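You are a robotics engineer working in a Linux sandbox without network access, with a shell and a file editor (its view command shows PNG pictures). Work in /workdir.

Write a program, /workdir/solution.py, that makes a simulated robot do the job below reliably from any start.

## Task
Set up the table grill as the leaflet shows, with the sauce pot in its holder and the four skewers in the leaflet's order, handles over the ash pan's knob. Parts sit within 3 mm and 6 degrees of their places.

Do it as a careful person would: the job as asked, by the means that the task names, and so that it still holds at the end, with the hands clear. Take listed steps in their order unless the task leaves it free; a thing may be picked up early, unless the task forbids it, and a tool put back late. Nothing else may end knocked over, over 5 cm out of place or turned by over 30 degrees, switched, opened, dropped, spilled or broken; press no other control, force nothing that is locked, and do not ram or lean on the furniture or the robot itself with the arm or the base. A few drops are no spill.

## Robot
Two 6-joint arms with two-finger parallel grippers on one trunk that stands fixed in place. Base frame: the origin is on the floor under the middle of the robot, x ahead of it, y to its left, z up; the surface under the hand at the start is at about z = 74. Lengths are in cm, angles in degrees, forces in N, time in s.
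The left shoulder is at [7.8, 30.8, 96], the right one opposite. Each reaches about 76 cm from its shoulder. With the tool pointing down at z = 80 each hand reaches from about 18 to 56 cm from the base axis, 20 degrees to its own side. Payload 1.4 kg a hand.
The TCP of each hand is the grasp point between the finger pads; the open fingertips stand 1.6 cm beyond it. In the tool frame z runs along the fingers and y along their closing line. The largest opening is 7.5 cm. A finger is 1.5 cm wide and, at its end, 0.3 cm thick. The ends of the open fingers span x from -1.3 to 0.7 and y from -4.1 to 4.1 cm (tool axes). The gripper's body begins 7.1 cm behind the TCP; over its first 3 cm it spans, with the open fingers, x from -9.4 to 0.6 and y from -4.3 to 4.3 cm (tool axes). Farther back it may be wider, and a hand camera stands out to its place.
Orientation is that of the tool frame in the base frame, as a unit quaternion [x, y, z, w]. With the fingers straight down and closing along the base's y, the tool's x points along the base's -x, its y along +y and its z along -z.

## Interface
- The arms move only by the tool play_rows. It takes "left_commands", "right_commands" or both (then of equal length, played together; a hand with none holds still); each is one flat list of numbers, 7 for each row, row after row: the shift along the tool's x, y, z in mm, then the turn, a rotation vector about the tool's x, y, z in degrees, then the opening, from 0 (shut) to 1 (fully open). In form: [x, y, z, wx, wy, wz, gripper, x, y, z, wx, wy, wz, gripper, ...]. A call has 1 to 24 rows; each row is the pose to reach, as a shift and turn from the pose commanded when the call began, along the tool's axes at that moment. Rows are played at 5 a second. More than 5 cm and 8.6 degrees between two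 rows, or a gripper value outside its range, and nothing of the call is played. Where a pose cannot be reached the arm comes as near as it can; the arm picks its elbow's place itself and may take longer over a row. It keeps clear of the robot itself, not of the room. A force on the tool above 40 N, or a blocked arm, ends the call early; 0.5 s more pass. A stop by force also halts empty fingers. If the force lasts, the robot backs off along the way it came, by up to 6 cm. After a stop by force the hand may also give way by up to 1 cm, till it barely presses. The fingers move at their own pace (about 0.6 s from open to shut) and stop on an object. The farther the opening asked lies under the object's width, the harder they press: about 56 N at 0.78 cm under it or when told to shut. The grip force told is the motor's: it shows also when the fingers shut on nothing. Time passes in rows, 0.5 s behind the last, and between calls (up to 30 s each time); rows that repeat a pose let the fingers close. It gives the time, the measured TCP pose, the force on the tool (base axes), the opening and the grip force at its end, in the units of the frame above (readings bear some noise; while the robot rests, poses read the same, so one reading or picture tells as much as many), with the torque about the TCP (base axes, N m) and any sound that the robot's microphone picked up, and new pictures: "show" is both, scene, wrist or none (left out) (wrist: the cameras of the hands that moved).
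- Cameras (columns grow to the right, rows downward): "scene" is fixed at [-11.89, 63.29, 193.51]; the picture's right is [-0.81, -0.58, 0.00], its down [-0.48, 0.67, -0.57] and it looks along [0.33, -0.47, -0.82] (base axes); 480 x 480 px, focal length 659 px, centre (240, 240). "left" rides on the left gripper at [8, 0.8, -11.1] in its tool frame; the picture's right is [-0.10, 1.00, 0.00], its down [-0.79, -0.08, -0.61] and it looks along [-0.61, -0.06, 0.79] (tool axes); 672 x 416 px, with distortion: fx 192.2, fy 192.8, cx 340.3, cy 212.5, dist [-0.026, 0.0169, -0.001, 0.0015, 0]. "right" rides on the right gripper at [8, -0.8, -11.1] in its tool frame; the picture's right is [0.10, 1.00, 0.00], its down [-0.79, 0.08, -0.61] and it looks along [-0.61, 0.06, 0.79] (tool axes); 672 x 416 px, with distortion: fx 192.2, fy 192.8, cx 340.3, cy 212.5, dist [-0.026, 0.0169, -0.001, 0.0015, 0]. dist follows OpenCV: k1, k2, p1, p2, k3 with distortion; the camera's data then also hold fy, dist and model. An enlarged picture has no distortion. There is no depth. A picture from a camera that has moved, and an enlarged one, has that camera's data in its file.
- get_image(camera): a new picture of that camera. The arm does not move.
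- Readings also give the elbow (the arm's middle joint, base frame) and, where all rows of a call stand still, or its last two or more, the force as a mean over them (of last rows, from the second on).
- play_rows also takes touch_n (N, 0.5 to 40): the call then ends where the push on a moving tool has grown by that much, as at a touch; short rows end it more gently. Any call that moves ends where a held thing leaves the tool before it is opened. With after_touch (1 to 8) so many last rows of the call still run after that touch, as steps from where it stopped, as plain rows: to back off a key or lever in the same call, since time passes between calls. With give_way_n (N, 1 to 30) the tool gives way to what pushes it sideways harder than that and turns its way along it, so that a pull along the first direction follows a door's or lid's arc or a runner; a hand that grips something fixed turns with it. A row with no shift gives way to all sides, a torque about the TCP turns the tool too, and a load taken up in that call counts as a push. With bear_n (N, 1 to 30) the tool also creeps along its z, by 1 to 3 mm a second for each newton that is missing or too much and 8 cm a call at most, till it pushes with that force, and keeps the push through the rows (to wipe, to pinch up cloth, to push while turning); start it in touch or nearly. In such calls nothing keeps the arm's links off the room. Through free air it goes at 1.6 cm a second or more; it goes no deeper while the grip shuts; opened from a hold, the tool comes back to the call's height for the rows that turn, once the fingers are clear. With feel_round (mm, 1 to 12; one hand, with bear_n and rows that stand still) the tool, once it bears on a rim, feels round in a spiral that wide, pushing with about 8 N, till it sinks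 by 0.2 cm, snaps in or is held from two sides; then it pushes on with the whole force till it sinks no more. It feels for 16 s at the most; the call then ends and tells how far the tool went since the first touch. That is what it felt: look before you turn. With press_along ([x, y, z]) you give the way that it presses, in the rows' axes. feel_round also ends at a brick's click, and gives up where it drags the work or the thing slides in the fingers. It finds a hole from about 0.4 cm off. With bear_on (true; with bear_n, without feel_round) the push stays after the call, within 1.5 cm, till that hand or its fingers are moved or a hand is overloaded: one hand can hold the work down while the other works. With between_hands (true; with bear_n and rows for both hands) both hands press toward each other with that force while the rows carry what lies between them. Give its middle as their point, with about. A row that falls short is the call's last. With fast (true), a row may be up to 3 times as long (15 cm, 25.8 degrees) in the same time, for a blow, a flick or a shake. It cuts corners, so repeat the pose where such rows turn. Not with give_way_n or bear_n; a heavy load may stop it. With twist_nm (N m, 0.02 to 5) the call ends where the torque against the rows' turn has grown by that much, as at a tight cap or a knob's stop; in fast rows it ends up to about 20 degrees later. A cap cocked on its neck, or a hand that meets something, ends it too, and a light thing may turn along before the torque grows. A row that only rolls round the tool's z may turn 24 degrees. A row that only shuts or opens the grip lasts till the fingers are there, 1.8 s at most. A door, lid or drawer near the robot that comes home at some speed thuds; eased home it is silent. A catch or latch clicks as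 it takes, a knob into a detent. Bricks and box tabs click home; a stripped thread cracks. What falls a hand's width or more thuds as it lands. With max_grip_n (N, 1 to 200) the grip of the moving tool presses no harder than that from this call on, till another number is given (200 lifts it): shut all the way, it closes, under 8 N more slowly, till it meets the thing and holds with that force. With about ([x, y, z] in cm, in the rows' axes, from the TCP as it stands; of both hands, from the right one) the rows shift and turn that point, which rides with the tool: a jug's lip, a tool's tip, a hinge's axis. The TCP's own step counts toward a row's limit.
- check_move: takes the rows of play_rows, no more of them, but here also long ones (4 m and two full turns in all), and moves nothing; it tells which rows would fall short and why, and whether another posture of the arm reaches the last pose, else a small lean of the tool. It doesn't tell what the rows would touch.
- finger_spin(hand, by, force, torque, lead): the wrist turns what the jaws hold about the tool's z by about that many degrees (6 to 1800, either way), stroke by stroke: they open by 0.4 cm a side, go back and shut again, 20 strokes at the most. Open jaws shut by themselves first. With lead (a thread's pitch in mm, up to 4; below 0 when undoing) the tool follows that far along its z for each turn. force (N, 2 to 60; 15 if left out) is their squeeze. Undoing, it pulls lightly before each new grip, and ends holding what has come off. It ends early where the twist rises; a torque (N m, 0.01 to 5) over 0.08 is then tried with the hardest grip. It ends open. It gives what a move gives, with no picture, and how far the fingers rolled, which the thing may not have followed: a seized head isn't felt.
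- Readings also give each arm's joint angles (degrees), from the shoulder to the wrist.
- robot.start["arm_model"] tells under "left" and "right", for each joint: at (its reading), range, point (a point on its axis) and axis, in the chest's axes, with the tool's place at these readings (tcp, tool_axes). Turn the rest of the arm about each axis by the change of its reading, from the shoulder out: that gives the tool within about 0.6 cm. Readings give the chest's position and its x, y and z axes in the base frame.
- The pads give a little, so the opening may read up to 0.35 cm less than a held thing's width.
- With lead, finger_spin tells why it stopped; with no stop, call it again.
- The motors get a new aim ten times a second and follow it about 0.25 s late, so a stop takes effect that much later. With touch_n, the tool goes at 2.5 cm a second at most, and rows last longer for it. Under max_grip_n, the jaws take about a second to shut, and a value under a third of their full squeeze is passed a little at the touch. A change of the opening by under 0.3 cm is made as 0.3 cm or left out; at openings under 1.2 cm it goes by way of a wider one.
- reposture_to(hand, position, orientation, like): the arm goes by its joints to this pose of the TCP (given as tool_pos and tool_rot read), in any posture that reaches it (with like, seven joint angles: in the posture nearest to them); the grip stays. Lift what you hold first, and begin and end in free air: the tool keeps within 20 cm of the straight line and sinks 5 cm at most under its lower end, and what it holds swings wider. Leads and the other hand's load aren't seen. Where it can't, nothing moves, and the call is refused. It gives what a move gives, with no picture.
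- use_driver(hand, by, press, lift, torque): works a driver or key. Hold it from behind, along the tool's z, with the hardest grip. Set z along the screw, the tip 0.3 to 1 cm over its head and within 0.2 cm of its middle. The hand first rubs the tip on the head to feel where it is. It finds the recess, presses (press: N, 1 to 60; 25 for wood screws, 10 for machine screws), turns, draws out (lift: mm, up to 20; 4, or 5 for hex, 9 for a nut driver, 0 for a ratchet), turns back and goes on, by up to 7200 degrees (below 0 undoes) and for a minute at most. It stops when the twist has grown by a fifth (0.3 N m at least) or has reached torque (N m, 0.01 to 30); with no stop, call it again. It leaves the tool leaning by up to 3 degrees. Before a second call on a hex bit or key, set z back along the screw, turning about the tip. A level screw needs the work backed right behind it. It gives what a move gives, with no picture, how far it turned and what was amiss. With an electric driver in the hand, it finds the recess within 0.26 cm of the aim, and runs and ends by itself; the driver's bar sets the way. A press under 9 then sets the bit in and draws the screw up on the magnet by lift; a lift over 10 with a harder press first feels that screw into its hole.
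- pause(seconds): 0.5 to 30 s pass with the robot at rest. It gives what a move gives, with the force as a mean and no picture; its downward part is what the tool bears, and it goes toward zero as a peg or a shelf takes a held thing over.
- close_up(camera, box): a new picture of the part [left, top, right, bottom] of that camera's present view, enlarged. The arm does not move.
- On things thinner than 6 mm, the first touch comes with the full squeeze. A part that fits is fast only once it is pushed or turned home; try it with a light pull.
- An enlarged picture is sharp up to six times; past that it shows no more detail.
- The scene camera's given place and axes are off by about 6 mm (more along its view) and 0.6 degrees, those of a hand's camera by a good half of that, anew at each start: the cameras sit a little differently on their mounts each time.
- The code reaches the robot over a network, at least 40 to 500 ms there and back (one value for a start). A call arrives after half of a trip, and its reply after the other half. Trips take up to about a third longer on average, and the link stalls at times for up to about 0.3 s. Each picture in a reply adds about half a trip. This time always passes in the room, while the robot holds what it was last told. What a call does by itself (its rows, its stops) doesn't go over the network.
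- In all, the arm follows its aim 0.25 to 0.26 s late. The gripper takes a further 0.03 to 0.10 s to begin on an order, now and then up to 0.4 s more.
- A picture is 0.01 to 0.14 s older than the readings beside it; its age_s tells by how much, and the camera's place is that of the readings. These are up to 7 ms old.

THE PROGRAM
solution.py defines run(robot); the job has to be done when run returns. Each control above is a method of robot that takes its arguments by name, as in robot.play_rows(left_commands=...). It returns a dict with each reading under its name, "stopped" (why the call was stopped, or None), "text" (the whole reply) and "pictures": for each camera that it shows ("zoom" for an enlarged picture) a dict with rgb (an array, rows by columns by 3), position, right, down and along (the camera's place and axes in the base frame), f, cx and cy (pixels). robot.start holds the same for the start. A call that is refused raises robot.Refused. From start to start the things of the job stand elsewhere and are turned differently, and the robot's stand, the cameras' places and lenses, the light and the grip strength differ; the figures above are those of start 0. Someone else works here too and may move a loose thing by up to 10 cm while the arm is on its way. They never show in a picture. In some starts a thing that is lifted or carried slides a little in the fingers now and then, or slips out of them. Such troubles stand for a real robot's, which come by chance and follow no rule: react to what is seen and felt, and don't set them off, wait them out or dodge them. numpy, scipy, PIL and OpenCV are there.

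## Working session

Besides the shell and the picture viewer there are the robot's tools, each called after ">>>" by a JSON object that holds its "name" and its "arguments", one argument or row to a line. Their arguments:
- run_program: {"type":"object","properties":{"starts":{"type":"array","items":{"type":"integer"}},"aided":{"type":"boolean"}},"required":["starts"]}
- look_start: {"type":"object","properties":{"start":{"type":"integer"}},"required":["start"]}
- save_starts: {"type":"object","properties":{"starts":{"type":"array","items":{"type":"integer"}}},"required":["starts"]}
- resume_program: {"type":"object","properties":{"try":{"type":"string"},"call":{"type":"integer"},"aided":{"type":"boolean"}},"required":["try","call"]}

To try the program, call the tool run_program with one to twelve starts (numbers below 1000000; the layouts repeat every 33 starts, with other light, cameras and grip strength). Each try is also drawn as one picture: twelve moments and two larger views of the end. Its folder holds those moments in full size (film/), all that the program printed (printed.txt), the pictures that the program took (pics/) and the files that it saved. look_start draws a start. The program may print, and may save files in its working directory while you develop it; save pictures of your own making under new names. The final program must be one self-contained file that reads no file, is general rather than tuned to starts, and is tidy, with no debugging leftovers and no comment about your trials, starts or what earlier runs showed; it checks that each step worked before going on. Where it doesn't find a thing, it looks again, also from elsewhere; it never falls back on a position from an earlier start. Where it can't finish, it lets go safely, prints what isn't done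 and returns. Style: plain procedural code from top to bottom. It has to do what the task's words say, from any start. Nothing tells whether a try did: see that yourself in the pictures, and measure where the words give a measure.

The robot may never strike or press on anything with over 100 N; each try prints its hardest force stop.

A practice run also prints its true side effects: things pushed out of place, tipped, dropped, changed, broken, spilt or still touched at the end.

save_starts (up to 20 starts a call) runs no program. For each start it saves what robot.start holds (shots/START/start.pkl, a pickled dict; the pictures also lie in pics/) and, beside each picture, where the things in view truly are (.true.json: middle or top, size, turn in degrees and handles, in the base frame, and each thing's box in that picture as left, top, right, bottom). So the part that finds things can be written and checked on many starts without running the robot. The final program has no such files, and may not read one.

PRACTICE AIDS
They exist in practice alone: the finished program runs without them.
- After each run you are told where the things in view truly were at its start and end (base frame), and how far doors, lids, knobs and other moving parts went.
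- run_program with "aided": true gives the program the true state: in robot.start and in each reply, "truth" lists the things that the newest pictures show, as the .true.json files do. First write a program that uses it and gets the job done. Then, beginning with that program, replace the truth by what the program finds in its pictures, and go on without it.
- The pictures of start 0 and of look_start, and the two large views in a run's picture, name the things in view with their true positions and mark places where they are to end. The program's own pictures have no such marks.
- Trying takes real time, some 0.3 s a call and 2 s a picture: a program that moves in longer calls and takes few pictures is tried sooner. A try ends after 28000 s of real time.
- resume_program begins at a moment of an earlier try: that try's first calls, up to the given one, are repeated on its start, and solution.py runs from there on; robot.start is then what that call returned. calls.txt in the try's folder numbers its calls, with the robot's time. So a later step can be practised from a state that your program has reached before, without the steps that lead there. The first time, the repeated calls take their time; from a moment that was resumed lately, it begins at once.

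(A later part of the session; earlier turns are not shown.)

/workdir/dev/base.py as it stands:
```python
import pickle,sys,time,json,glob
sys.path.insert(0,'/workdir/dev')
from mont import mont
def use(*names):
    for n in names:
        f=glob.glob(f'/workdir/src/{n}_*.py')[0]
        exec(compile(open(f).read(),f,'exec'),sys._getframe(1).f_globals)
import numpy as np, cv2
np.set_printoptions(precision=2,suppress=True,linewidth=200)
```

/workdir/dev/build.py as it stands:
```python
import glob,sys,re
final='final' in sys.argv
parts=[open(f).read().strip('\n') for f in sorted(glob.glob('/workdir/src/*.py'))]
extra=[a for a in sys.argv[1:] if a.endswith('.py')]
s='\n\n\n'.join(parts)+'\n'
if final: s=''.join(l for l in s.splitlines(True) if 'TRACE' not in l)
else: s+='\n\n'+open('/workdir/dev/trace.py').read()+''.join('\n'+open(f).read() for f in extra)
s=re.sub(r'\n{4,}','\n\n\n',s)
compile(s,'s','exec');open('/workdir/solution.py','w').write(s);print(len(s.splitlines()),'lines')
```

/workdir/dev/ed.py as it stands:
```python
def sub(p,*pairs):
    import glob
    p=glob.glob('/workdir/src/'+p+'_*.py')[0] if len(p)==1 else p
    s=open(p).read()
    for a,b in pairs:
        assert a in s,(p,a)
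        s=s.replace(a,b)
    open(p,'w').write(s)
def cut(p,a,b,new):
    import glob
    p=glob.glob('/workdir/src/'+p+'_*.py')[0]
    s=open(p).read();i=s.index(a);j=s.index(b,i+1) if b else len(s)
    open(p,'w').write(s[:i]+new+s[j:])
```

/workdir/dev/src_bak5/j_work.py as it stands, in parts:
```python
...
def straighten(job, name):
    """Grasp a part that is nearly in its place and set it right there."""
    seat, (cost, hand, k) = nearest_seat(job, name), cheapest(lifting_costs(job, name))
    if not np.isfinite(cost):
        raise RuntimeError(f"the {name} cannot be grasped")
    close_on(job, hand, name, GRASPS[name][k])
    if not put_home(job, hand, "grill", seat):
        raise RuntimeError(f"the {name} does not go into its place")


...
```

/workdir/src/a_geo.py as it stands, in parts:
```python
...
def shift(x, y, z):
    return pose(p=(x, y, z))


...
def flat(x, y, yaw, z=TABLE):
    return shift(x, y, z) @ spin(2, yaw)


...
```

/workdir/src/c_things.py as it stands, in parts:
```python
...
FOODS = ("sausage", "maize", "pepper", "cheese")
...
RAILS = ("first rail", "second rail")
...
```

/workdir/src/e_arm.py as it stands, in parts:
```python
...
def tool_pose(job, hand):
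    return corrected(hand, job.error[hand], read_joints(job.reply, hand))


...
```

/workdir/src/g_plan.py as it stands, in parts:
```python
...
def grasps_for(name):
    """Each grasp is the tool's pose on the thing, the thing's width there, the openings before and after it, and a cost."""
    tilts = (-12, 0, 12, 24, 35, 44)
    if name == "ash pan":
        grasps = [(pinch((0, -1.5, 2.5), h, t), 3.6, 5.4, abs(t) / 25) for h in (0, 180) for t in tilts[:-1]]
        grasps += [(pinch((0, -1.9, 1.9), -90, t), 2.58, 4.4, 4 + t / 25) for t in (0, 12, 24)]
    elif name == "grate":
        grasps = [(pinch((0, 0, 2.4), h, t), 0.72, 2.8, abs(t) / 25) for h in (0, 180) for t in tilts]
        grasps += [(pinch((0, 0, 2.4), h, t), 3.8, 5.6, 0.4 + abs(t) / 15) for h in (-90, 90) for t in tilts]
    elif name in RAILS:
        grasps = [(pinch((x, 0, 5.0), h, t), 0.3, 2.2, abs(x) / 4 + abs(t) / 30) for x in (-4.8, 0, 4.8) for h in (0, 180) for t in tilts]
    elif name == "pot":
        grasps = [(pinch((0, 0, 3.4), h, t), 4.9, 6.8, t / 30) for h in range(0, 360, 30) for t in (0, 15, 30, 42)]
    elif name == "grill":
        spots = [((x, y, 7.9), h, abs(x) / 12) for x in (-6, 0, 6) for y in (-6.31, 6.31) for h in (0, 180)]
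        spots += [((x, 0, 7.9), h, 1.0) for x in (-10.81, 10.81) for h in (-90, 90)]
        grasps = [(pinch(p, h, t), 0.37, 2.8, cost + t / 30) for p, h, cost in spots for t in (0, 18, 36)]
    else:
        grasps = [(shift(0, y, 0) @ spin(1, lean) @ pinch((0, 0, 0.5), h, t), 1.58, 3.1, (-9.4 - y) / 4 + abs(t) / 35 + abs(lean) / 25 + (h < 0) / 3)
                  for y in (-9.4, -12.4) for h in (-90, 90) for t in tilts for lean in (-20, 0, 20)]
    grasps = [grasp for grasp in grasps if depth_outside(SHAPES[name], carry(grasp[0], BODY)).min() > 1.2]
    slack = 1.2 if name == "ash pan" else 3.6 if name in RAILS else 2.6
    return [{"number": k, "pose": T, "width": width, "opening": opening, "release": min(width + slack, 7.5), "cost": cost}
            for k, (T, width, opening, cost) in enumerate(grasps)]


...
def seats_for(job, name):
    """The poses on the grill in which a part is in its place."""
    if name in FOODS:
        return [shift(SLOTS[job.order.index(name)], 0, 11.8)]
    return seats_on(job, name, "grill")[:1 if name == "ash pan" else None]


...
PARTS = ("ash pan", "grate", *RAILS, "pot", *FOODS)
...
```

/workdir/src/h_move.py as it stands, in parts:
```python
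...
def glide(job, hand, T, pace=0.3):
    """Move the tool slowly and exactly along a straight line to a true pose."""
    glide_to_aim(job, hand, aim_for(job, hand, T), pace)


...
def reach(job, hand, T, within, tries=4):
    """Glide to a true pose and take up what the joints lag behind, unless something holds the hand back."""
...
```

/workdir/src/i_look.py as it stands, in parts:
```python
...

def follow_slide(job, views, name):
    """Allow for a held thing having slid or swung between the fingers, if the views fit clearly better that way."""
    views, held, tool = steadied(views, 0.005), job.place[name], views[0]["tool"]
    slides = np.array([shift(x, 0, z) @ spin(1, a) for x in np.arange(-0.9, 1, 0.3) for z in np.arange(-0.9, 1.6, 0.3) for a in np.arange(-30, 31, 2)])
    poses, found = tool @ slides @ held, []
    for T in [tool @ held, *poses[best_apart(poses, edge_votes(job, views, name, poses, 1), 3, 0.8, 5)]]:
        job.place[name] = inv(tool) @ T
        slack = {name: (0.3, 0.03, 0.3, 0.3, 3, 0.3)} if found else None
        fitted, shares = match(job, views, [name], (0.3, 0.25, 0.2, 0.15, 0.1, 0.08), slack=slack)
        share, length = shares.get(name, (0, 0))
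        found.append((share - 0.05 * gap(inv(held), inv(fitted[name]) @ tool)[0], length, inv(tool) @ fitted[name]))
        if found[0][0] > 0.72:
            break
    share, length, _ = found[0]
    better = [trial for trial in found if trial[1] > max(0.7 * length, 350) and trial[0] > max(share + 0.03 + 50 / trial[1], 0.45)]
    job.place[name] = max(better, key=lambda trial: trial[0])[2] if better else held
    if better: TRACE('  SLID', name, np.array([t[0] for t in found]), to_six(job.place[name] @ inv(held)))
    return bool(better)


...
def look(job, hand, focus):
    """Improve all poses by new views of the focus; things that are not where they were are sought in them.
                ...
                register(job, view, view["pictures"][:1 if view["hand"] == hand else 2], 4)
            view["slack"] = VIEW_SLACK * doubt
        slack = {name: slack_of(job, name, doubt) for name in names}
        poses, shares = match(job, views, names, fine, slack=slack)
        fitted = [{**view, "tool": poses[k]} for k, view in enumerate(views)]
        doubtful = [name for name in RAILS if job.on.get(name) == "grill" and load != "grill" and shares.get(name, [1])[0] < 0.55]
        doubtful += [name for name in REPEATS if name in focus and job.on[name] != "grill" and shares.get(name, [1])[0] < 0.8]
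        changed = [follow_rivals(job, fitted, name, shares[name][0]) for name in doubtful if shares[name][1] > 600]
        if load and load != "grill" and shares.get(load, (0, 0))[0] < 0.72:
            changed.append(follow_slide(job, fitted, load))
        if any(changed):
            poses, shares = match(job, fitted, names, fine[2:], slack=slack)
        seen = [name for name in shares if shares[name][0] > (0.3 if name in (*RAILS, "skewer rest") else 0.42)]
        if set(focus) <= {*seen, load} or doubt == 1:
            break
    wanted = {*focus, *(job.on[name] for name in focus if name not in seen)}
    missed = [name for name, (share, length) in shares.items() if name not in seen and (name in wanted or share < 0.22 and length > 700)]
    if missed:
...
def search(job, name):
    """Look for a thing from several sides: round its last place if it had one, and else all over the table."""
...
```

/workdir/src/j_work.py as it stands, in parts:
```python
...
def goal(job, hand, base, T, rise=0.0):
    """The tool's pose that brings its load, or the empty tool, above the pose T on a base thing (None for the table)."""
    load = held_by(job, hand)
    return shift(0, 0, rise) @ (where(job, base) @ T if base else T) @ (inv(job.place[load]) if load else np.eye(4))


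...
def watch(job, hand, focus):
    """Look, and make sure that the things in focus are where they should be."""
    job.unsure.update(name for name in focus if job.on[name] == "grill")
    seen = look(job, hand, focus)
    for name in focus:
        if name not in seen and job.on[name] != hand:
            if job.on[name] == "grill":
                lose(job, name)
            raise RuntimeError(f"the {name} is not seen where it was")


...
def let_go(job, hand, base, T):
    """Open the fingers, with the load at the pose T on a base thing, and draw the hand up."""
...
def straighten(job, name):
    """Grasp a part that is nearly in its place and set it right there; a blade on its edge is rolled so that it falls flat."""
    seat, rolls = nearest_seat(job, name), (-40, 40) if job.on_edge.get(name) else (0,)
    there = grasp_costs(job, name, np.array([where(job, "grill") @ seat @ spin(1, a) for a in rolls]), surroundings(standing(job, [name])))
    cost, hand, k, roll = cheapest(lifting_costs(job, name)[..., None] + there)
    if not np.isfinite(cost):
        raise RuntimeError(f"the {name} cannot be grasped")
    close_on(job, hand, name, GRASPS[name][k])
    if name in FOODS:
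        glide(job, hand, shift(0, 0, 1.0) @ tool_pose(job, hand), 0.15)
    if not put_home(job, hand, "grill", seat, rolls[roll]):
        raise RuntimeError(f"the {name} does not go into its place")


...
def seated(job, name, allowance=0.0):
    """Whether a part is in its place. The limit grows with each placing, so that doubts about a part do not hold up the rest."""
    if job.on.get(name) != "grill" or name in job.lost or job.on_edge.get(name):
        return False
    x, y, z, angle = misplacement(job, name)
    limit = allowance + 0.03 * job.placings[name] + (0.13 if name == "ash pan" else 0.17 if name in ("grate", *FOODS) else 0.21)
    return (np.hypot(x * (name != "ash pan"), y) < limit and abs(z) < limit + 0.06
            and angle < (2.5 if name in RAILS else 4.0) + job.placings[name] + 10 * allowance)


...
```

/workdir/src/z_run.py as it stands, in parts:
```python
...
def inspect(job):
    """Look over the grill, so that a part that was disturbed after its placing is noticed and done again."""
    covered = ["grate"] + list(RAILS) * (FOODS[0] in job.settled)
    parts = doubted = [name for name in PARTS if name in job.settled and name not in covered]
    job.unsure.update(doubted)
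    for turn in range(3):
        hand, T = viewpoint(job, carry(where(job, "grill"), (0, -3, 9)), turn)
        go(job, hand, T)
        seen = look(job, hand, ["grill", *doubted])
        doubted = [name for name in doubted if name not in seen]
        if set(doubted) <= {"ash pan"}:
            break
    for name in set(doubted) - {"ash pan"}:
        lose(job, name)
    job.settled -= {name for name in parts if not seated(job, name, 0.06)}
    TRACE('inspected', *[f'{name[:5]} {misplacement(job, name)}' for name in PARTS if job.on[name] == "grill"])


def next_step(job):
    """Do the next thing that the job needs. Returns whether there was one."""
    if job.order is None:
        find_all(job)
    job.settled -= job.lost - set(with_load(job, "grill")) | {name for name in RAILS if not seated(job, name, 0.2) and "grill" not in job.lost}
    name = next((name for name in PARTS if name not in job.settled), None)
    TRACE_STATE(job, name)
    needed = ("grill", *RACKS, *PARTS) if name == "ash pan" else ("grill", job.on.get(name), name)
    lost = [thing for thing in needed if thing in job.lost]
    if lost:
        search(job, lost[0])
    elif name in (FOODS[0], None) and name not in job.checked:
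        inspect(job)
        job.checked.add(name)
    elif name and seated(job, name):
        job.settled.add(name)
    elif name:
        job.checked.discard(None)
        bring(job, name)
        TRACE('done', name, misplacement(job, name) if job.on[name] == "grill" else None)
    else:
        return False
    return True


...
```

```bash
cd /workdir/dev; cp -r ../src src_bak8; cat > /tmp/e.py <<'E'
from ed import *
sub('j',
('''    job.unsure.update(name for name in focus if job.on[name] == "grill")
''','''    job.unsure.update(name for name in focus if job.on[name] == "grill" and name != "grate")
'''),
('''    """Grasp a part that is nearly in its place and set it right there; a blade on its edge is rolled so that it falls flat."""
''','''    """Grasp a part that is nearly in its place and set it right there.

    A blade on its edge is rolled so that it falls flat. The grate hides the grill's ends, so it is shifted without a look.
    """
'''),
('''    if name in FOODS:
        glide(job, hand, shift(0, 0, 1.0) @ tool_pose(job, hand), 0.15)
''','''    if name == "grate":
        reach(job, hand, goal(job, hand, "grill", seat, 0.35), (0.1, 0.25))
        return let_go(job, hand, "grill", seat)
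    if name in FOODS:
        glide(job, hand, shift(0, 0, 1.0) @ tool_pose(job, hand), 0.15)
'''),
('''(0.13 if name == "ash pan" else 0.17 if name in ("grate", *FOODS) else 0.21)''','''(0.21 if name in ("pot", *RAILS) else 0.16 if name == "grate" else 0.14)'''))
sub('z',
('''    covered = ["grate"] + list(RAILS) * (FOODS[0] in job.settled)
    parts = doubted = [name for name in PARTS if name in job.settled and name not in covered]
''','''    covered = ["grate"] * (RAILS[0] in job.settled) + list(RAILS) * (FOODS[0] in job.settled)
    parts = doubted = [name for name in PARTS if name in {"grate", *job.settled} and name not in covered]
'''),
('''    elif name in (FOODS[0], None) and name not in job.checked:
''','''    elif name not in job.checked and (name in (FOODS[0], None) or name == "grate" and job.on[name] == "grill"):
'''),
('''        job.checked.discard(None)
''','''        job.checked -= {"grate", None}
'''))
E
./py /tmp/e.py; cd ..; grep -n "checked" src/*; cat src/g_plan.py
```

```text
src/z_run.py:9:                          last_seen_at={}, views=[], travelled=set(SIDE), attempt=None, order=None, table=None, chores=0, settled=set(), checked=set())
src/z_run.py:99:    elif name not in job.checked and (name in (FOODS[0], None) or name == "grate" and job.on[name] == "grill"):
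src/z_run.py:101:        job.checked.add(name)
src/z_run.py:105:        job.checked -= {"grate", None}
# ---------------------------------------------------------------- the relief of the table, and grasps

CELL, CORNER, CELLS = 0.4, np.array([0.0, -104.0]), (280, 470)
PLATFORM = box(0, 16, -48, 48, TABLE, 85)


def relief(placed, margin=0.0):
    """The height of these (name, pose) pairs over each cell of the table, widened by a margin."""
    heights = np.full(CELLS, TABLE, np.float32)
    solids = [carry(T, solid.reshape(-1, 3)) for name, T in placed for solid in SHAPES[name]["bulk"]] + [PLATFORM.reshape(-1, 3)]
    for corners in sorted(solids, key=lambda corners: corners[:, 2].max()):
        outline = cv2.convexHull(np.rint((corners[:, :2] - CORNER)[:, ::-1] / CELL * 16).astype(np.int32))
        cv2.fillConvexPoly(heights, outline, float(corners[:, 2].max()), shift=4)
    size = 2 * int(round(margin / CELL)) + 1
    return cv2.dilate(heights, cv2.getStructuringElement(cv2.MORPH_ELLIPSE, (size, size)))


def under(grid, points):
    cells = np.clip((points[..., :2] - CORNER.astype(np.float32)) / CELL + 0.5, 0, np.array(CELLS, np.float32) - 1).astype(int)
    return grid[cells[..., 0], cells[..., 1]]


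def spread_out(poses, points):
    """The points as each of many poses carries them."""
    return in_camera(np.eye(4), poses, points)


def standing(job, leave=()):
    """The (name, pose) pairs of all things that no hand holds."""
    gone = [n for name in job.on if name in leave or job.on[name] in SIDE for n in with_load(job, name)]
    return [(name, where(job, name)) for name in job.place if name not in gone]


def wire(solids, step):
    """Points along the edges of solids."""
    points = []
    for low, high in solids:
        for a, b in [*zip(low, high), *zip(low, np.roll(low, 1, 0)), *zip(high, np.roll(high, 1, 0))]:
            points += list(np.linspace(a, b, int(np.linalg.norm(b - a) / step) + 2))
    points = np.array(points)
    return points[np.unique(np.rint(points / (0.6 * step)), axis=0, return_index=True)[1]]


BODY = wire(hand_solids(7.5)[-2:-1] + CAMERA_SOLIDS + [rod(-4.4, 0, 3.2, -14, -9.3, sides=8)], 2.0)
SKIN = {name: wire(shape["bulk"], 2.0) for name, shape in SHAPES.items()}


def finger_points(opening):
    """Points on the fingers, whose backs count as running straight from tip to root."""
    solids, points = np.array(finger_solids(opening)), []
    for inner, _, back, front in np.vstack([solids[[0, 6], 0], solids[:, 1]]):
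        back[0] = np.interp(back[2], (-6.9, 1.55), (-10, -0.65))
        points += [inner, *np.linspace(front, back, int((front[0] - back[0]) / 1.3) + 2)]
    return np.array(points)


def pinch(point, heading, tilt):
    """A tool whose fingers close across the heading and lean toward it by tilt."""
    return shift(*point) @ spin(2, heading) @ spin(1, -tilt) @ DOWN


def grasps_for(name):
    """Each grasp is the tool's pose on the thing, the thing's width there, the openings before and after it, and a cost."""
    tilts = (-12, 0, 12, 24, 35, 44)
    if name == "ash pan":
        grasps = [(pinch((0, -1.5, 2.5), h, t), 3.6, 5.4, abs(t) / 25) for h in (0, 180) for t in tilts[:-1]]
        grasps += [(pinch((0, -1.9, 1.9), -90, t), 2.58, 4.4, 4 + t / 25) for t in (0, 12, 24)]
    elif name == "grate":
        grasps = [(pinch((0, 0, 2.4), h, t), 0.72, 2.8, abs(t) / 25) for h in (0, 180) for t in tilts]
        grasps += [(pinch((0, 0, 2.4), h, t), 3.8, 5.6, 0.4 + abs(t) / 15) for h in (-90, 90) for t in tilts]
    elif name in RAILS:
        grasps = [(pinch((x, 0, 5.0), h, t), 0.3, 2.2, abs(x) / 4 + abs(t) / 30) for x in (-4.8, 0, 4.8) for h in (0, 180) for t in tilts]
    elif name == "pot":
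        grasps = [(pinch((0, 0, 3.4), h, t), 4.9, 6.8, t / 30) for h in range(0, 360, 30) for t in (0, 15, 30, 42)]
    elif name == "grill":
        spots = [((x, y, 7.9), h, abs(x) / 12) for x in (-6, 0, 6) for y in (-6.31, 6.31) for h in (0, 180)]
        spots += [((x, 0, 7.9), h, 1.0) for x in (-10.81, 10.81) for h in (-90, 90)]
        grasps = [(pinch(p, h, t), 0.37, 2.8, cost + t / 30) for p, h, cost in spots for t in (0, 18, 36)]
    else:
        grasps = [(shift(0, y, 0) @ spin(1, lean) @ pinch((0, 0, 0.5), h, t), 1.58, 3.1, (-9.4 - y) / 4 + abs(t) / 35 + abs(lean) / 25 + (h < 0) / 3)
                  for y in (-9.4, -12.4) for h in (-90, 90) for t in tilts for lean in (-20, 0, 20)]
    grasps = [grasp for grasp in grasps if depth_outside(SHAPES[name], carry(grasp[0], BODY)).min() > 1.2]
    slack = 1.2 if name == "ash pan" else 3.6 if name in RAILS else 2.6
    return [{"number": k, "pose": T, "width": width, "opening": opening, "release": min(width + slack, 7.5), "cost": cost}
            for k, (T, width, opening, cost) in enumerate(grasps)]


GRASPS = {name: grasps_for(name) for name in ("grill", "ash pan", "grate", "pot", *RAILS, *FOODS)}


EXTREMES = np.array([(x, y * s, z) for x, y, z in ((0.6, 4.1, 1.6), (-1.3, 4.1, 1.6), (1, 5.4, -4.5), (-5.4, 5.4, -4.5), (-10, 6.4, -6.9), (10.3, 2, -11), (10.3, 2, -13.5))
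                     for s in (-1, 1)])


def reach_cost(job, hand, tools, rise=7.0, spare=0.0):
    """The cost of holding the tool in each of these poses and a little above it; infinite out of reach or at the robot's body."""
    room = np.minimum(joint_room(joints_to(job, hand, tools)), joint_room(joints_to(job, hand, shift(0, 0, rise) @ tools)) + 2) - spare
    x, y, z = np.moveaxis(spread_out(tools, EXTREMES), 2, 0)
    body = np.minimum(np.maximum(x - 16.6, z - 85.6), np.hypot(x - 6, np.abs(y) - 30) - 7.5).min(1)
    return np.where((room > 5) & (body > 1.3), (np.maximum(15 - room, 0) / 7) ** 2 + np.maximum(3 - body, 0), np.inf)


def crowding(grids, tools, opening):
    """The cost of what stands close to the open hand in these poses; infinite where the hand would touch it."""
    fingers, body = spread_out(tools, finger_points(opening)), spread_out(tools, BODY)
    tight, wide = ((under(grids[k], fingers) > fingers[..., 2] + 0.15).any(1) | (under(grids[k + 1], body) > body[..., 2] - 0.6 - k).any(1)
                   for k in (0, 1))
    return np.where(tight, np.inf, 2.0 * wide)


def surroundings(placed):
    return [relief(placed, margin) for margin in (0.0, 0.8, 1.6)]


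def grasp_costs(job, name, poses, grids=None, opening="opening"):
    """The cost of each hand's each grasp on a thing in each of these poses, among what the grids hold."""
    costs = np.zeros((2, len(GRASPS[name]), len(poses)))
    for k, grasp in enumerate(GRASPS[name]):
        held = job.on[name] in SIDE and job.grasp[job.on[name]]["number"] == k
        tools = poses @ (inv(job.place[name]) if held else grasp["pose"])
        costs[:, k] = [reach_cost(job, hand, tools, spare=3 * (opening == "release" and not held)) + grasp["cost"] / 2 for hand in SIDE]
        some = np.isfinite(costs[:, k]).any(0)
        if grids is not None and some.any():
            costs[:, k, some] += crowding(grids, tools[some], grasp[opening])
    return costs


# ---------------------------------------------------------------- where the parts belong, and how they get there

PAN_STOP, PAN_START = 3.7, 13.4


def seats_for(job, name):
    """The poses on the grill in which a part is in its place."""
    if name in FOODS:
        return [shift(SLOTS[job.order.index(name)], 0, 11.8)]
    return seats_on(job, name, "grill")[:1 if name == "ash pan" else None]


def nearest_seat(job, name):
    """The seat that a part on the grill is closest to."""
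    T = job.place[name]
    seats = [seat @ spin(2, yaw_of(inv(seat) @ T)) for seat in seats_for(job, name)] if name == "pot" else seats_for(job, name)
    return min(seats, key=lambda seat: np.dot(gap(seat, T), (1, 0.05)))


def seat_costs(job, name, grills, seat, grids=None):
    """The cost of each hand's each grasp for bringing a part to a seat, for each of these poses of the grill."""
    if name != "ash pan":
        return grasp_costs(job, name, grills @ seat, grids, "release")
    return np.maximum(*(grasp_costs(job, name, grills @ shift(0, -out, 0.3) @ seat, grids, "release") for out in (PAN_STOP, PAN_START)))


def lifting_costs(job, name, leave=()):
    """The cost of each hand's each grasp on a thing as it stands; of a held thing, only the present grasp is to be had."""
    hand = job.on[name]
    if hand not in SIDE:
        return grasp_costs(job, name, where(job, name)[None], surroundings(standing(job, [name, *leave])))[..., 0] + job.setbacks[name]
    costs = np.full(job.setbacks[name].shape, np.inf)
    costs[list(SIDE).index(hand), job.grasp[hand]["number"]] = 0
    return costs


def seating_costs(job, name, grill):
    """The costs for each hand, grasp and seat, with the grill in this pose."""
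    load = with_load(job, "grill")
    grids = surroundings([(n, grill @ inv(where(job, "grill")) @ T if n in load else T) for n, T in standing(job, [name])])
    return np.concatenate([seat_costs(job, name, grill[None], seat, grids) for seat in seats_for(job, name)], 2) + job.setbacks[name][..., None]


def cheapest(costs):
    """The least cost, and the hand, the grasp's number and any further index that go with it."""
    side, *rest = np.unravel_index(costs.argmin(), costs.shape)
    return costs.min(), list(SIDE)[side], *rest


def filled(x0, x1, y0, y1, step=2.0):
    return flats(np.linspace(x0, x1, int((x1 - x0) / step) + 2), np.linspace(y0, y1, int((y1 - y0) / step) + 2), [0], 0)[:, :3, 3]


def footprint(name):
    low, high = SHAPES[name]["corners"].min(0), SHAPES[name]["corners"].max(0)
    if name == "ash pan":
        return np.vstack([filled(-8, 8, -0.3, 12), filled(-1.3, 1.3, -3.1, 0)])
    return SKIN[name] if name == "pot" else filled(low[0], high[0], low[1], high[1])


def distances(taken):
    """For each cell the distance to the nearest cell that is taken."""
    return np.minimum(cv2.distanceTransform((~taken).astype(np.uint8), cv2.DIST_L2, 5) * CELL, 50)


def parking(job, name, seating, way=None):
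    """The best way to set a thing down elsewhere on the table, clear of the grill's way, so that it can go to its seat from there."""
    x0, x1, y0, y1 = job.table
    here, others = where(job, name), standing(job, [name])
    spots = flats(np.arange(x0, min(x1, 66), 1.5), np.arange(y0, y1, 1.5), yaw_of(here) + np.arange(0, 360, 20),
                  TABLE + (1.4 if name in FOODS else 0))
    spots = spots[np.linalg.norm(spots[:, :2, 3] - here[:2, 3], axis=1) < 45]
    taken = relief(others) > TABLE + 0.1
    points = spread_out(spots, footprint(name))
    room = under(distances(taken if way is None else taken | swept(way)), points).min(1)
    overhang = np.maximum([x0, y0] - points[..., :2], points[..., :2] - [x1, y1]).max((1, 2)).clip(0)
    brink = np.maximum(x0 + 6 - points[..., 0].min(1), 0) * (name == "pot" or name in FOODS)
    extra = np.maximum(3.5 - room, 0) / 2 + overhang / 2 + brink / 3 + np.linalg.norm(spots[:, :2, 3] - here[:2, 3], axis=1) / 25
    index = np.flatnonzero((overhang <= (3 if name in ("ash pan", "grate") else 0)) & (room > 1.2))
    index = index[np.argsort(extra[index])[:1500]]
    if not len(index):
        return np.inf, None, None, None
    there = grasp_costs(job, name, spots[index], surroundings(others))
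    later = there if way is None else grasp_costs(job, name, spots[index], surroundings(standing(job, [name, "grill"]) + built_up(name, way[-1])))
    onward = (later + seating.min(2)[..., None]).min((0, 1))
    cost, hand, grasp, spot = cheapest(lifting_costs(job, name)[..., None] + there + onward + extra[index])
    return cost, hand, GRASPS[name][grasp], spots[index[spot]]


# ---------------------------------------------------------------- where the grill has to stand, and its way there

PARTS = ("ash pan", "grate", *RAILS, "pot", *FOODS)
GRILL_LOW = np.vstack([filled(-11, 11, -6.5, 6.5), [(x, y, 0) for x in (-12.6, 12.6) for y in (-5.6, 5.6)]])
GRILL_HIGH = np.vstack([rod(16, 0, 2.8, 0, 0, sides=10)[0], [(13, 0, 0), (16, 0, 0)]])
LANE = np.vstack([filled(-8.5, 8.5, -21, -6.5), filled(-4, 4, -25, -21)])
SECOND_GRASP = 5.0


def built_up(name, grill):
    """The grill in this pose with the tall parts that it bears when the named one is due, as (name, pose) pairs."""
    tall = [(RAILS[0], shift(0, -5, 7)), (RAILS[1], shift(0, 5, 7)), ("pot", shift(16, 0, 5))]
    return [("grill", grill)] + [(part, grill @ T) for part, T in tall if PARTS.index(part) < PARTS.index(name) and name not in RAILS]


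def working_costs(job, grills):
    """How hard each part is to bring in for each of these poses of the grill: from where it is, and once it is set down anew."""
    work, middle, live = {}, flat(85, 0, 0), np.ones(len(grills), bool)
    for name in PARTS:
        if job.on[name] == "grill" or not live.any():
            continue
        grids, costs = surroundings(built_up(name, middle)), []
        free = lifting_costs(job, name, ["grill"])
        lifting = np.repeat(free[..., None], live.sum(), 2)
        if job.on[name] not in SIDE:
            beside = middle @ np.linalg.inv(grills[live]) @ where(job, name)
            near = np.linalg.norm(beside[:, :2, 3] - middle[:2, 3], axis=1) < 36
            for k in np.flatnonzero(np.isfinite(free).any(0) & near.any()):
                lifting[:, k, near] += crowding(grids, beside[near] @ GRASPS[name][k]["pose"], GRASPS[name][k]["opening"])
        again = np.inf if name in RAILS else SECOND_GRASP + 3 * (name in FOODS) + (lifting.min((0, 1)) if np.isfinite(free).any() else 0)
        for seat in seats_for(job, name)[:1 if name == "pot" else None]:
            held = middle @ (shift(0, -PAN_STOP, 0.3) if name == "ash pan" else np.eye(4)) @ seat
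            tight = np.array([crowding(grids, (held @ grasp["pose"])[None], grasp["release"]) for grasp in GRASPS[name]])
            seating = seat_costs(job, name, grills[live], seat) + tight
            anew = 1.5 * seating.min((0, 1))
            pairs = (lifting.min(1) + seating.min(1)).min(0) if name == "pot" else (lifting + seating).min((0, 1))
            costs.append((np.minimum(pairs, anew + again), anew))
        work[name] = np.full((2, len(grills)), np.inf)
        work[name][:, live] = np.reshape(costs, (-1, 2, 2, live.sum())).min(1).mean(0) if name in RAILS else np.min(costs, 0)
        live &= np.isfinite(work[name][int(job.on[name] is None)])
    return work


def grill_ways(job, loose):
    """Some cheap ways for the grill for each choice of loose things to clear away, as (cost, those things, its poses)."""
    here, (x0, x1, _, _) = where(job, "grill"), job.table
    axes = [here[k, 3] + 2.0 * np.arange(min((low - here[k, 3]) // 2, 0), max((high - here[k, 3]) // 2, 0) + 1)
            for k, low, high in ((0, 34, 60), (1, -36, 14))] + [yaw_of(here) + np.arange(0, 360, 10.0)]
    grills = flats(*axes)
    number = np.arange(len(grills)).reshape([len(axis) for axis in axes])
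    start = number[np.abs(axes[0] - here[0, 3]).argmin(), np.abs(axes[1] - here[1, 3]).argmin(), 0]
    low, high, lane = (spread_out(grills, points) for points in (GRILL_LOW, GRILL_HIGH, LANE))
    rooms, lanes = {}, {}
    for name in ["fixed"] + loose:
        heights = relief(standing(job, loose + ["grill"]) if name == "fixed" else [(name, where(job, name))])
        clear = distances(heights > TABLE + 0.1)
        room = np.minimum(under(clear, low).min(1), under(distances(heights > TABLE + 3.5), high).min(1))
        if name == "fixed":
            room = np.minimum(room, np.minimum(low[..., 0].min(1) - x0 + 2.5, x1 + 6 - low[..., 0].max(1)))
        rooms[name] = np.where(room >= min(1.6, max(room[start] - 0.3, 0.1)), room, 0)
        lanes[name] = (under(clear, lane).min(1) > 1.2) | (name == "ash pan") | (job.on["ash pan"] == "grill")
    ends = np.zeros(number.shape, bool)
    ends[np.unravel_index(start, number.shape)[0] % 2::2, np.unravel_index(start, number.shape)[1] % 2::2, ::2] = True
    ends = ends.ravel() & (rooms["fixed"] > 0) & lanes["fixed"]
    costs = working_costs(job, grills[ends])
    steps = []
    for i, j, k in itertools.product((-1, 0, 1), repeat=3):
        a = number[max(-i, 0):len(axes[0]) - max(i, 0), max(-j, 0):len(axes[1]) - max(j, 0)]
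        b = np.roll(number, (-i, -j, -k), (0, 1, 2))[max(-i, 0):len(axes[0]) - max(i, 0), max(-j, 0):len(axes[1]) - max(j, 0)]
        steps.append(np.c_[a.ravel(), b.ravel(), np.full(a.size, 0.2 * np.sqrt(i * i + j * j + k * k) + 1e-6)])
    steps = np.vstack(steps)
    a, b = steps[:, 0].astype(int), steps[:, 1].astype(int)
    ways = []
    for cleared in (c for count in range(len(loose) + 1) for c in itertools.combinations(loose, count)):
        kept = [name for name in rooms if name not in cleared]
        room, work = np.min([rooms[name] for name in kept], 0), np.full(len(grills), np.inf)
        work[ends] = sum(cost[int(name in cleared)] for name, cost in costs.items())
        tight, free = np.maximum(4 - room, 0), room[b] > 0
        graph = csr_matrix((steps[free, 2] * (1 + tight[b[free]]), (a[free], b[free])), (len(grills),) * 2)
        length, before = dijkstra(graph, indices=start, return_predecessors=True)
        cost = np.where(np.all([lanes[name] for name in kept], 0), work + length + (length > 0) * (5 + 4 * job.chores + tight), np.inf)
        cost += sum((3 if name == "pot" else 6) + 6 * job.chores for name in cleared)
        for end in set(best_apart(grills, -cost, 6, 5, 25)) & set(np.flatnonzero(np.isfinite(cost))):
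            way = [end]
            while way[-1] != start:
                way.append(before[way[-1]])
            ways.append((cost[end], cleared, grills[way[::-1]]))
    return sorted(ways, key=lambda way: way[0])


def swept(way):
    """The cells that the grill passes over on its way, with the lane that the ash pan needs at its end."""
    taken = np.zeros(CELLS, np.uint8)
    for points in [*spread_out(way, GRILL_LOW), *spread_out(way, GRILL_HIGH), carry(way[-1], LANE)]:
        cv2.fillConvexPoly(taken, cv2.convexHull(np.rint((points[:, :2] - CORNER)[:, ::-1] / CELL).astype(np.int32)), 1)
    return distances(taken > 0) < 1.2


def route(job, name):
    """The cheapest way for a part to its seat, as its cost, the hand, the grasp, and the seat or else a spot to grasp it anew."""
    seating = seating_costs(job, name, where(job, "grill"))
    cost, hand, k, seat = cheapest(lifting_costs(job, name)[..., None] + seating)
    if cost > SECOND_GRASP and name not in RAILS:
        detour, other, grasp, spot = parking(job, name, seating)
        if detour + SECOND_GRASP < cost:
            return detour + SECOND_GRASP, other, grasp, None, spot
    return cost, hand, GRASPS[name][k], seats_for(job, name)[seat], None


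def grill_plan(job):
    """The grill's way and the moves that clear it, each as (name, hand, grasp, spot); None if there is none."""
    loose = [name for name in PARTS if job.on[name] is None and name not in job.lost and np.isfinite(lifting_costs(job, name).min())]
    least, best, known = np.inf, None, job.place
    for total, cleared, way in grill_ways(job, loose)[:30]:
        job.place, moves = dict(known), []
        for name in sorted(cleared, key=lambda name: SHAPES[name]["radius"]):
            if total < least:
                grids = surroundings(built_up(name, way[-1]))
                seating = np.concatenate([seat_costs(job, name, way[-1:], seat, grids) for seat in seats_for(job, name)], 2)
                cost, hand, grasp, job.place[name] = parking(job, name, np.minimum(seating, 3 * SECOND_GRASP), way)
                moves.append((name, hand, grasp, job.place[name]))
                total += cost / 2
        job.place["grill"] = way[-1]
        if total < least and job.on["ash pan"] != "grill":
            total += min(route(job, "ash pan")[0], 60) / 2
        if total < least:
            least, best = total, (way, moves)
    job.place = known
    return best


def plan_aside(job):
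    """A plan that only draws the grill a little away from the loose things that it keeps the hands from; None if there is none."""
    hemmed = [name for name in PARTS if job.on[name] is None and lifting_costs(job, name, ["grill"]).min() < np.inf == lifting_costs(job, name).min()]
    here, clear = where(job, "grill"), distances(relief(standing(job, ["grill"])) > TABLE + 0.1)
    for end in sorted(nudged(here, 7.5, 24), key=lambda T: np.dot(gap(here, T), (1, 0.25))) if hemmed else ():
        way = np.array([here, *between(here, end, 2, 10)])
        room = under(clear, spread_out(way, np.vstack([GRILL_LOW, GRILL_HIGH]))).min(1)
        if room[-1] > 1.5 and room.min() >= min(room[0] - 0.3, 1.5) and len(way) > 2:
            grids = [surroundings(standing(job, [name, "grill"]) + built_up(name, end)) for name in hemmed]
            if all(grasp_costs(job, name, where(job, name)[None], grid).min() < 2 for name, grid in zip(hemmed, grids)):
                return way, []
    return None
```

```bash
cd /workdir/dev; cat > /tmp/q.py <<'E'
from lib import *
import glob,re
S={}
for run in (32,33):
  for d in sorted(glob.glob(f'/workdir/runs/{run:03d}_*')):
    L=open(d+'/trace.txt').read().split('\n')
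    held=None
    for l in L:
        m=re.search(r'\] closed (.+?) \d',l)
        if m: held=m.group(1)
        if '] done' in l or 'TROUBLE' in l: held=None
        if held and '] look' in l:
            m=re.search(r'\*%s ([\d.]+)/(\d+)'%held[:5],l)
            if m: S.setdefault(held,[]).append(float(m.group(1)))
for k,v in S.items(): print(k,len(v),np.percentile(v,[2,10,25,50,75,90]))
E
./py /tmp/q.py
```

```text
ash pan 197 [0.55 0.64 0.68 0.72 0.74 0.76]
grill 159 [0.3  0.43 0.55 0.7  0.76 0.79]
grate 230 [0.59 0.72 0.76 0.8  0.82 0.84]
first rail 150 [0.58 0.65 0.69 0.73 0.77 0.79]
second rail 153 [0.45 0.6  0.65 0.73 0.78 0.8 ]
pot 142 [0.53 0.72 0.76 0.79 0.81 0.84]
sausage 117 [0.48 0.69 0.72 0.75 0.77 0.78]
maize 125 [0.58 0.65 0.7  0.74 0.77 0.79]
pepper 106 [0.59 0.61 0.61 0.64 0.66 0.66]
cheese 102 [0.65 0.68 0.7  0.73 0.76 0.78]
```

```bash
cd /workdir/dev; cat > /tmp/e.py <<'E'
from ed import *
sub('i',
('''def follow_slide(job, views, name):
''','''def fits_closely(name, share):
    return share > (0.79 if name == "grate" else 0.72)


def follow_slide(job, views, name):
'''),
('''        if found[0][0] > 0.72:
''','''        if fits_closely(name, found[0][0]):
'''),
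('''        if load and load != "grill" and shares.get(load, (0, 0))[0] < 0.72:
''','''        if load and load != "grill" and not fits_closely(load, shares.get(load, [0])[0]):
'''))
E
./py /tmp/e.py; cd ..; cat src/a_geo.py src/b_shape.py src/e_arm.py; python3 dev/build.py
```

```text
import itertools
from types import SimpleNamespace

import cv2
import numpy as np
from scipy.sparse import csr_matrix
from scipy.sparse.csgraph import dijkstra
from scipy.spatial.transform import Rotation

TABLE = 74.0
SIDE = {"left": 1.0, "right": -1.0}
OTHER = {"left": "right", "right": "left"}
UP = np.array([0.0, 0.0, 1.0])


# ---------------------------------------------------------------- poses (4 x 4 matrices; cm, degrees)

def pose(R=None, p=(0, 0, 0)):
    T = np.eye(4)
    if R is not None:
        T[:3, :3] = R
    T[:3, 3] = p
    return T


def shift(x, y, z):
    return pose(p=(x, y, z))


def spin(axis, degrees):
    c, s = np.cos(np.radians(degrees)), np.sin(np.radians(degrees))
    i, j = (axis + 1) % 3, (axis + 2) % 3
    T = np.eye(4)
    T[i, i], T[i, j], T[j, i], T[j, j] = c, -s, s, c
    return T


def flat(x, y, yaw, z=TABLE):
    return shift(x, y, z) @ spin(2, yaw)


def inv(T):
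    return pose(T[:3, :3].T, -T[:3, :3].T @ T[:3, 3])


def carry(T, points):
    return np.asarray(points, float) @ T[:3, :3].T + T[:3, 3]


def to_six(T):
    return np.r_[T[:3, 3], Rotation.from_matrix(T[:3, :3]).as_rotvec(degrees=True)]


def from_six(v):
    return pose(Rotation.from_rotvec(np.array(v[3:], float), degrees=True).as_matrix(), v[:3])


def gap(A, B):
    """Distance and angle between two poses."""
    v = to_six(inv(A) @ B)
    return np.linalg.norm(v[:3]), np.linalg.norm(v[3:])


def yaw_of(T):
    return np.degrees(np.arctan2(T[1, 0], T[0, 0]))


def unit(v):
    return v / np.maximum(np.linalg.norm(v, axis=-1, keepdims=True), 1e-9)


def blend(A, B, t):
    return A @ from_six(to_six(inv(A) @ B) * t)


# ---------------------------------------------------------------- shapes, made of convex prisms

def prism(outline, a, b, axis=2, scale=1.0):
    """A convex outline drawn out from a to b along an axis; its far end may be scaled."""
    outline = np.array(outline, float)
    far = outline.mean(0) + (outline - outline.mean(0)) * scale
    return np.array([np.insert(outline, axis, a, 1), np.insert(far, axis, b, 1)])


def box(x0, x1, y0, y1, z0, z1):
    return prism([(x0, y0), (x1, y0), (x1, y1), (x0, y1)], z0, z1)


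def rod(u, v, radius, a, b, axis=2, scale=1.0, sides=20):
    t = np.arange(sides) * 2 * np.pi / sides
    return prism(np.c_[u + radius * np.cos(t), v + radius * np.sin(t)], a, b, axis, scale)


def wall(p, q, thick, z0, z1):
    """An upright wall on the left of the line from p to q."""
    p, q = np.array(p, float), np.array(q, float)
    n = unit(np.array([p[1] - q[1], q[0] - p[0]])) * thick
    return prism([p, q, q + n, p + n], z0, z1)


def faces_of(solid):
    low, high = solid
    normals = np.cross(np.roll(low, -1, 0) - low, high - low)
    caps = [np.cross(end[1] - end[0], end[2] - end[0]) for end in solid]
    normals, anchors = unit(np.vstack([normals, caps])), np.vstack([low, low[0], high[0]])
    normals *= np.sign(np.sum(normals * (anchors - solid.mean((0, 1))), 1))[:, None]
    return np.c_[normals, -np.sum(normals * anchors, 1)]


def depth_outside(shape, points):
    """How far points lie outside a shape (never more than the true distance; below 0 inside)."""
    side = points @ shape["planes"][:, :3].T + shape["planes"][:, 3]
    return np.maximum.reduceat(side, shape["starts"], 1).min(1)


def hull(solids):
    planes = [faces_of(s) for s in solids]
    corners = np.vstack([s.reshape(-1, 3) for s in solids])
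    middle = (corners.min(0) + corners.max(0)) / 2
    return {"planes": np.vstack(planes), "starts": np.cumsum([0] + [len(p) for p in planes[:-1]]), "corners": corners,
            "middle": middle, "radius": np.linalg.norm(corners - middle, axis=1).max()}


def make_shape(parts, rings=(), step=0.35):
    """parts: (colour, solid) pairs; rings: solids of which only the top outline shows, like the mouth of a hole."""
    shape = hull([solid for _, solid in parts])
    rows = []
    for colour, solid in list(parts) + [("", r) for r in rings]:
        normals, n = faces_of(solid)[:, :3], solid.shape[1]
        for i in range(n):
            j = (i + 1) % n
            edges = [(solid[1, i], solid[1, j], normals[i], normals[n + 1])]
            if colour:
                edges += [(solid[0, i], solid[0, j], normals[i], normals[n]),
                          (solid[0, j], solid[1, j], normals[i], normals[j])]
            for a, b, n1, n2 in edges:
                length = np.linalg.norm(b - a)
                count = int(np.ceil(length / step - 1e-6))
                for t in (np.arange(count) + 0.5) / count:
                    rows.append(np.r_[a + (b - a) * t, unit(b - a), n1 if colour else n2, n2, length / count,
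                                      not colour or n1 @ n2 < 0.8])
    rows = np.array(rows)
    p, n1, n2 = rows[:, :3], rows[:, 6:9], rows[:, 9:12]
    along1, along2 = unit(n2 - n1 * np.sum(n1 * n2, 1)[:, None]), unit(n1 - n2 * np.sum(n1 * n2, 1)[:, None])
    buried = depth_outside(shape, p + 0.03 * unit(n1 + n2)) < 0
    covered1 = depth_outside(shape, p + 0.03 * (n1 - along1)) < 0
    covered2 = depth_outside(shape, p + 0.03 * (n2 - along2)) < 0
    rows[covered1, 6:9], rows[covered2, 9:12] = n2[covered1], n1[covered2]
    rows = rows[np.where(buried, covered1 != covered2, ~(covered1 | covered2))]
    shape.update(points=rows[:, :3], runs=rows[:, 3:6], n1=rows[:, 6:9], n2=rows[:, 9:12], lengths=rows[:, 12],
                 sharp=rows[:, 13] > 0, parts=parts, bulk=[solid for _, solid in parts],
                 outline=rows[:, 12] @ np.maximum(rows[:, 13], 0.15) / 2)
    return shape


# ---------------------------------------------------------------- the arm's kinematics

LOW = np.array([-90.0, -60, 27, -88, 2, -118])
HIGH = np.array([110.0, 118, 175, 88, 178, 118])
DOWN = spin(1, 180)


def arm_frames(hand, q):
    """The frames of the six joints and of the tool, for joint angles q."""
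    s = SIDE[hand]
    steps = [shift(6, 30 * s, 96) @ spin(2, -s * q[0]), shift(2, 0, 0) @ spin(1, q[1]), shift(0, 0, 26.4) @ spin(1, q[2] - 90),
             shift(24.5, 0, 6) @ spin(1, q[3] - 90), shift(0, 0, -7.4) @ spin(0, s * (q[4] - 90)), spin(2, s * q[5]),
             shift(-4.4, 0, -16.63) @ DOWN]
    frames = [steps[0]]
    for step in steps[1:]:
        frames.append(frames[-1] @ step)
    return frames


def joints_for(hand, T):
    """Joint angles for one or many tool poses; the elbow comes out straight where the arm is too short."""
    s, fore = SIDE[hand], np.hypot(24.5, 6)
    R = T[..., :3, :3] @ DOWN[:3, :3]
    wrist = T[..., :3, 3] + R @ [4.4, 0, 16.63] - [6, 30 * s, 96]
    heading = np.arctan2(wrist[..., 1], wrist[..., 0])
    c, n = np.cos(heading)[..., None], np.sin(heading)[..., None]
    ahead, aside = c * R[..., 0, :] + n * R[..., 1, :], c * R[..., 1, :] - n * R[..., 0, :]
    pitch = np.arctan2(ahead[..., 2], R[..., 2, 2])
    x, z = np.hypot(wrist[..., 0], wrist[..., 1]) - 2 + 7.4 * np.sin(pitch), wrist[..., 2] + 7.4 * np.cos(pitch)
    bend = (x * x + z * z - 26.4 ** 2 - fore ** 2) / (2 * 26.4 * fore)
    bend = np.arccos(np.clip(bend, -1, 0.997))
    shoulder = np.arctan2(x, z) - np.arctan2(fore * np.sin(bend), 26.4 + fore * np.cos(bend))
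    elbow = bend + np.arctan2(6, 24.5)
    return np.degrees(np.stack([-s * heading, shoulder, elbow, pitch - shoulder - elbow + np.pi,
                                np.pi / 2 + s * np.arcsin(np.clip(-aside[..., 2], -1, 1)),
                                s * np.arctan2(aside[..., 0], aside[..., 1])], -1))


def joint_room(q):
    """Degrees left to the nearest joint limit; those of an elbow that is nearly straight count less."""
    return np.minimum((q - LOW) * [1, 1, 0.55, 1, 1, 1], HIGH - q).min(-1)


def tool_at(hand, q):
    return arm_frames(hand, q)[-1]


def aimed(hand, p, tilt=0.0, roll=0.0):
    """The tool at p, leaning away from its shoulder by tilt and rolled about its fingers."""
    heading = np.degrees(np.arctan2(p[1] - 30 * SIDE[hand], p[0] - 6))
    return shift(*p) @ spin(2, heading) @ spin(1, -tilt) @ spin(2, roll) @ DOWN


# The tool truly lies off its readings. job.error[hand] holds what explains that: six joint offsets, a turn of the tool
# and a shift of the base; job.doubt[hand] is their covariance.

ERROR_AT_FIRST = np.array([1.0] * 6 + [2.5] * 3 + [0.3] * 3)
ERROR_PER_MOVE = np.array([0.15] * 6 + [0.15] * 3 + [0.12] * 3)


def read_joints(reply, hand):
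    return np.delete(np.array(reply[hand + "_joint angles"], float), 2)


def read_pose(reply, hand):
    return tool_at(hand, read_joints(reply, hand))


def corrected(hand, error, q):
    return shift(*error[9:]) @ tool_at(hand, q + error[:6]) @ from_six([0, 0, 0, *error[6:9]])


def tool_pose(job, hand):
    return corrected(hand, job.error[hand], read_joints(job.reply, hand))


def joints_to(job, hand, T):
    """The joint readings at which the tool truly has these poses."""
    error = job.error[hand]
    return joints_for(hand, shift(*-error[9:]) @ T @ inv(from_six([0, 0, 0, *error[6:9]]))) - error[:6]


def learn_error(job, view):
    hand, q = view["hand"], view["joints"]
    moved = np.abs(q - job.last_seen_at.get(hand, q)).max()
    P = job.doubt[hand] + np.diag(ERROR_PER_MOVE ** 2) * (0.3 + min(moved / 20, 3))
    for _ in range(2):
        now = corrected(hand, job.error[hand], q)
        J = np.array([to_six(inv(now) @ corrected(hand, job.error[hand] + 0.01 * d, q)) / 0.01 for d in np.eye(12)]).T
        gain = P @ J.T @ np.linalg.inv(J @ P @ J.T + np.eye(6) * 0.02 ** 2)
        job.error[hand] = job.error[hand] + gain @ to_six(inv(now) @ view["tool"])
    job.doubt[hand], job.last_seen_at[hand] = P - gain @ J @ P, q
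2376 lines
```

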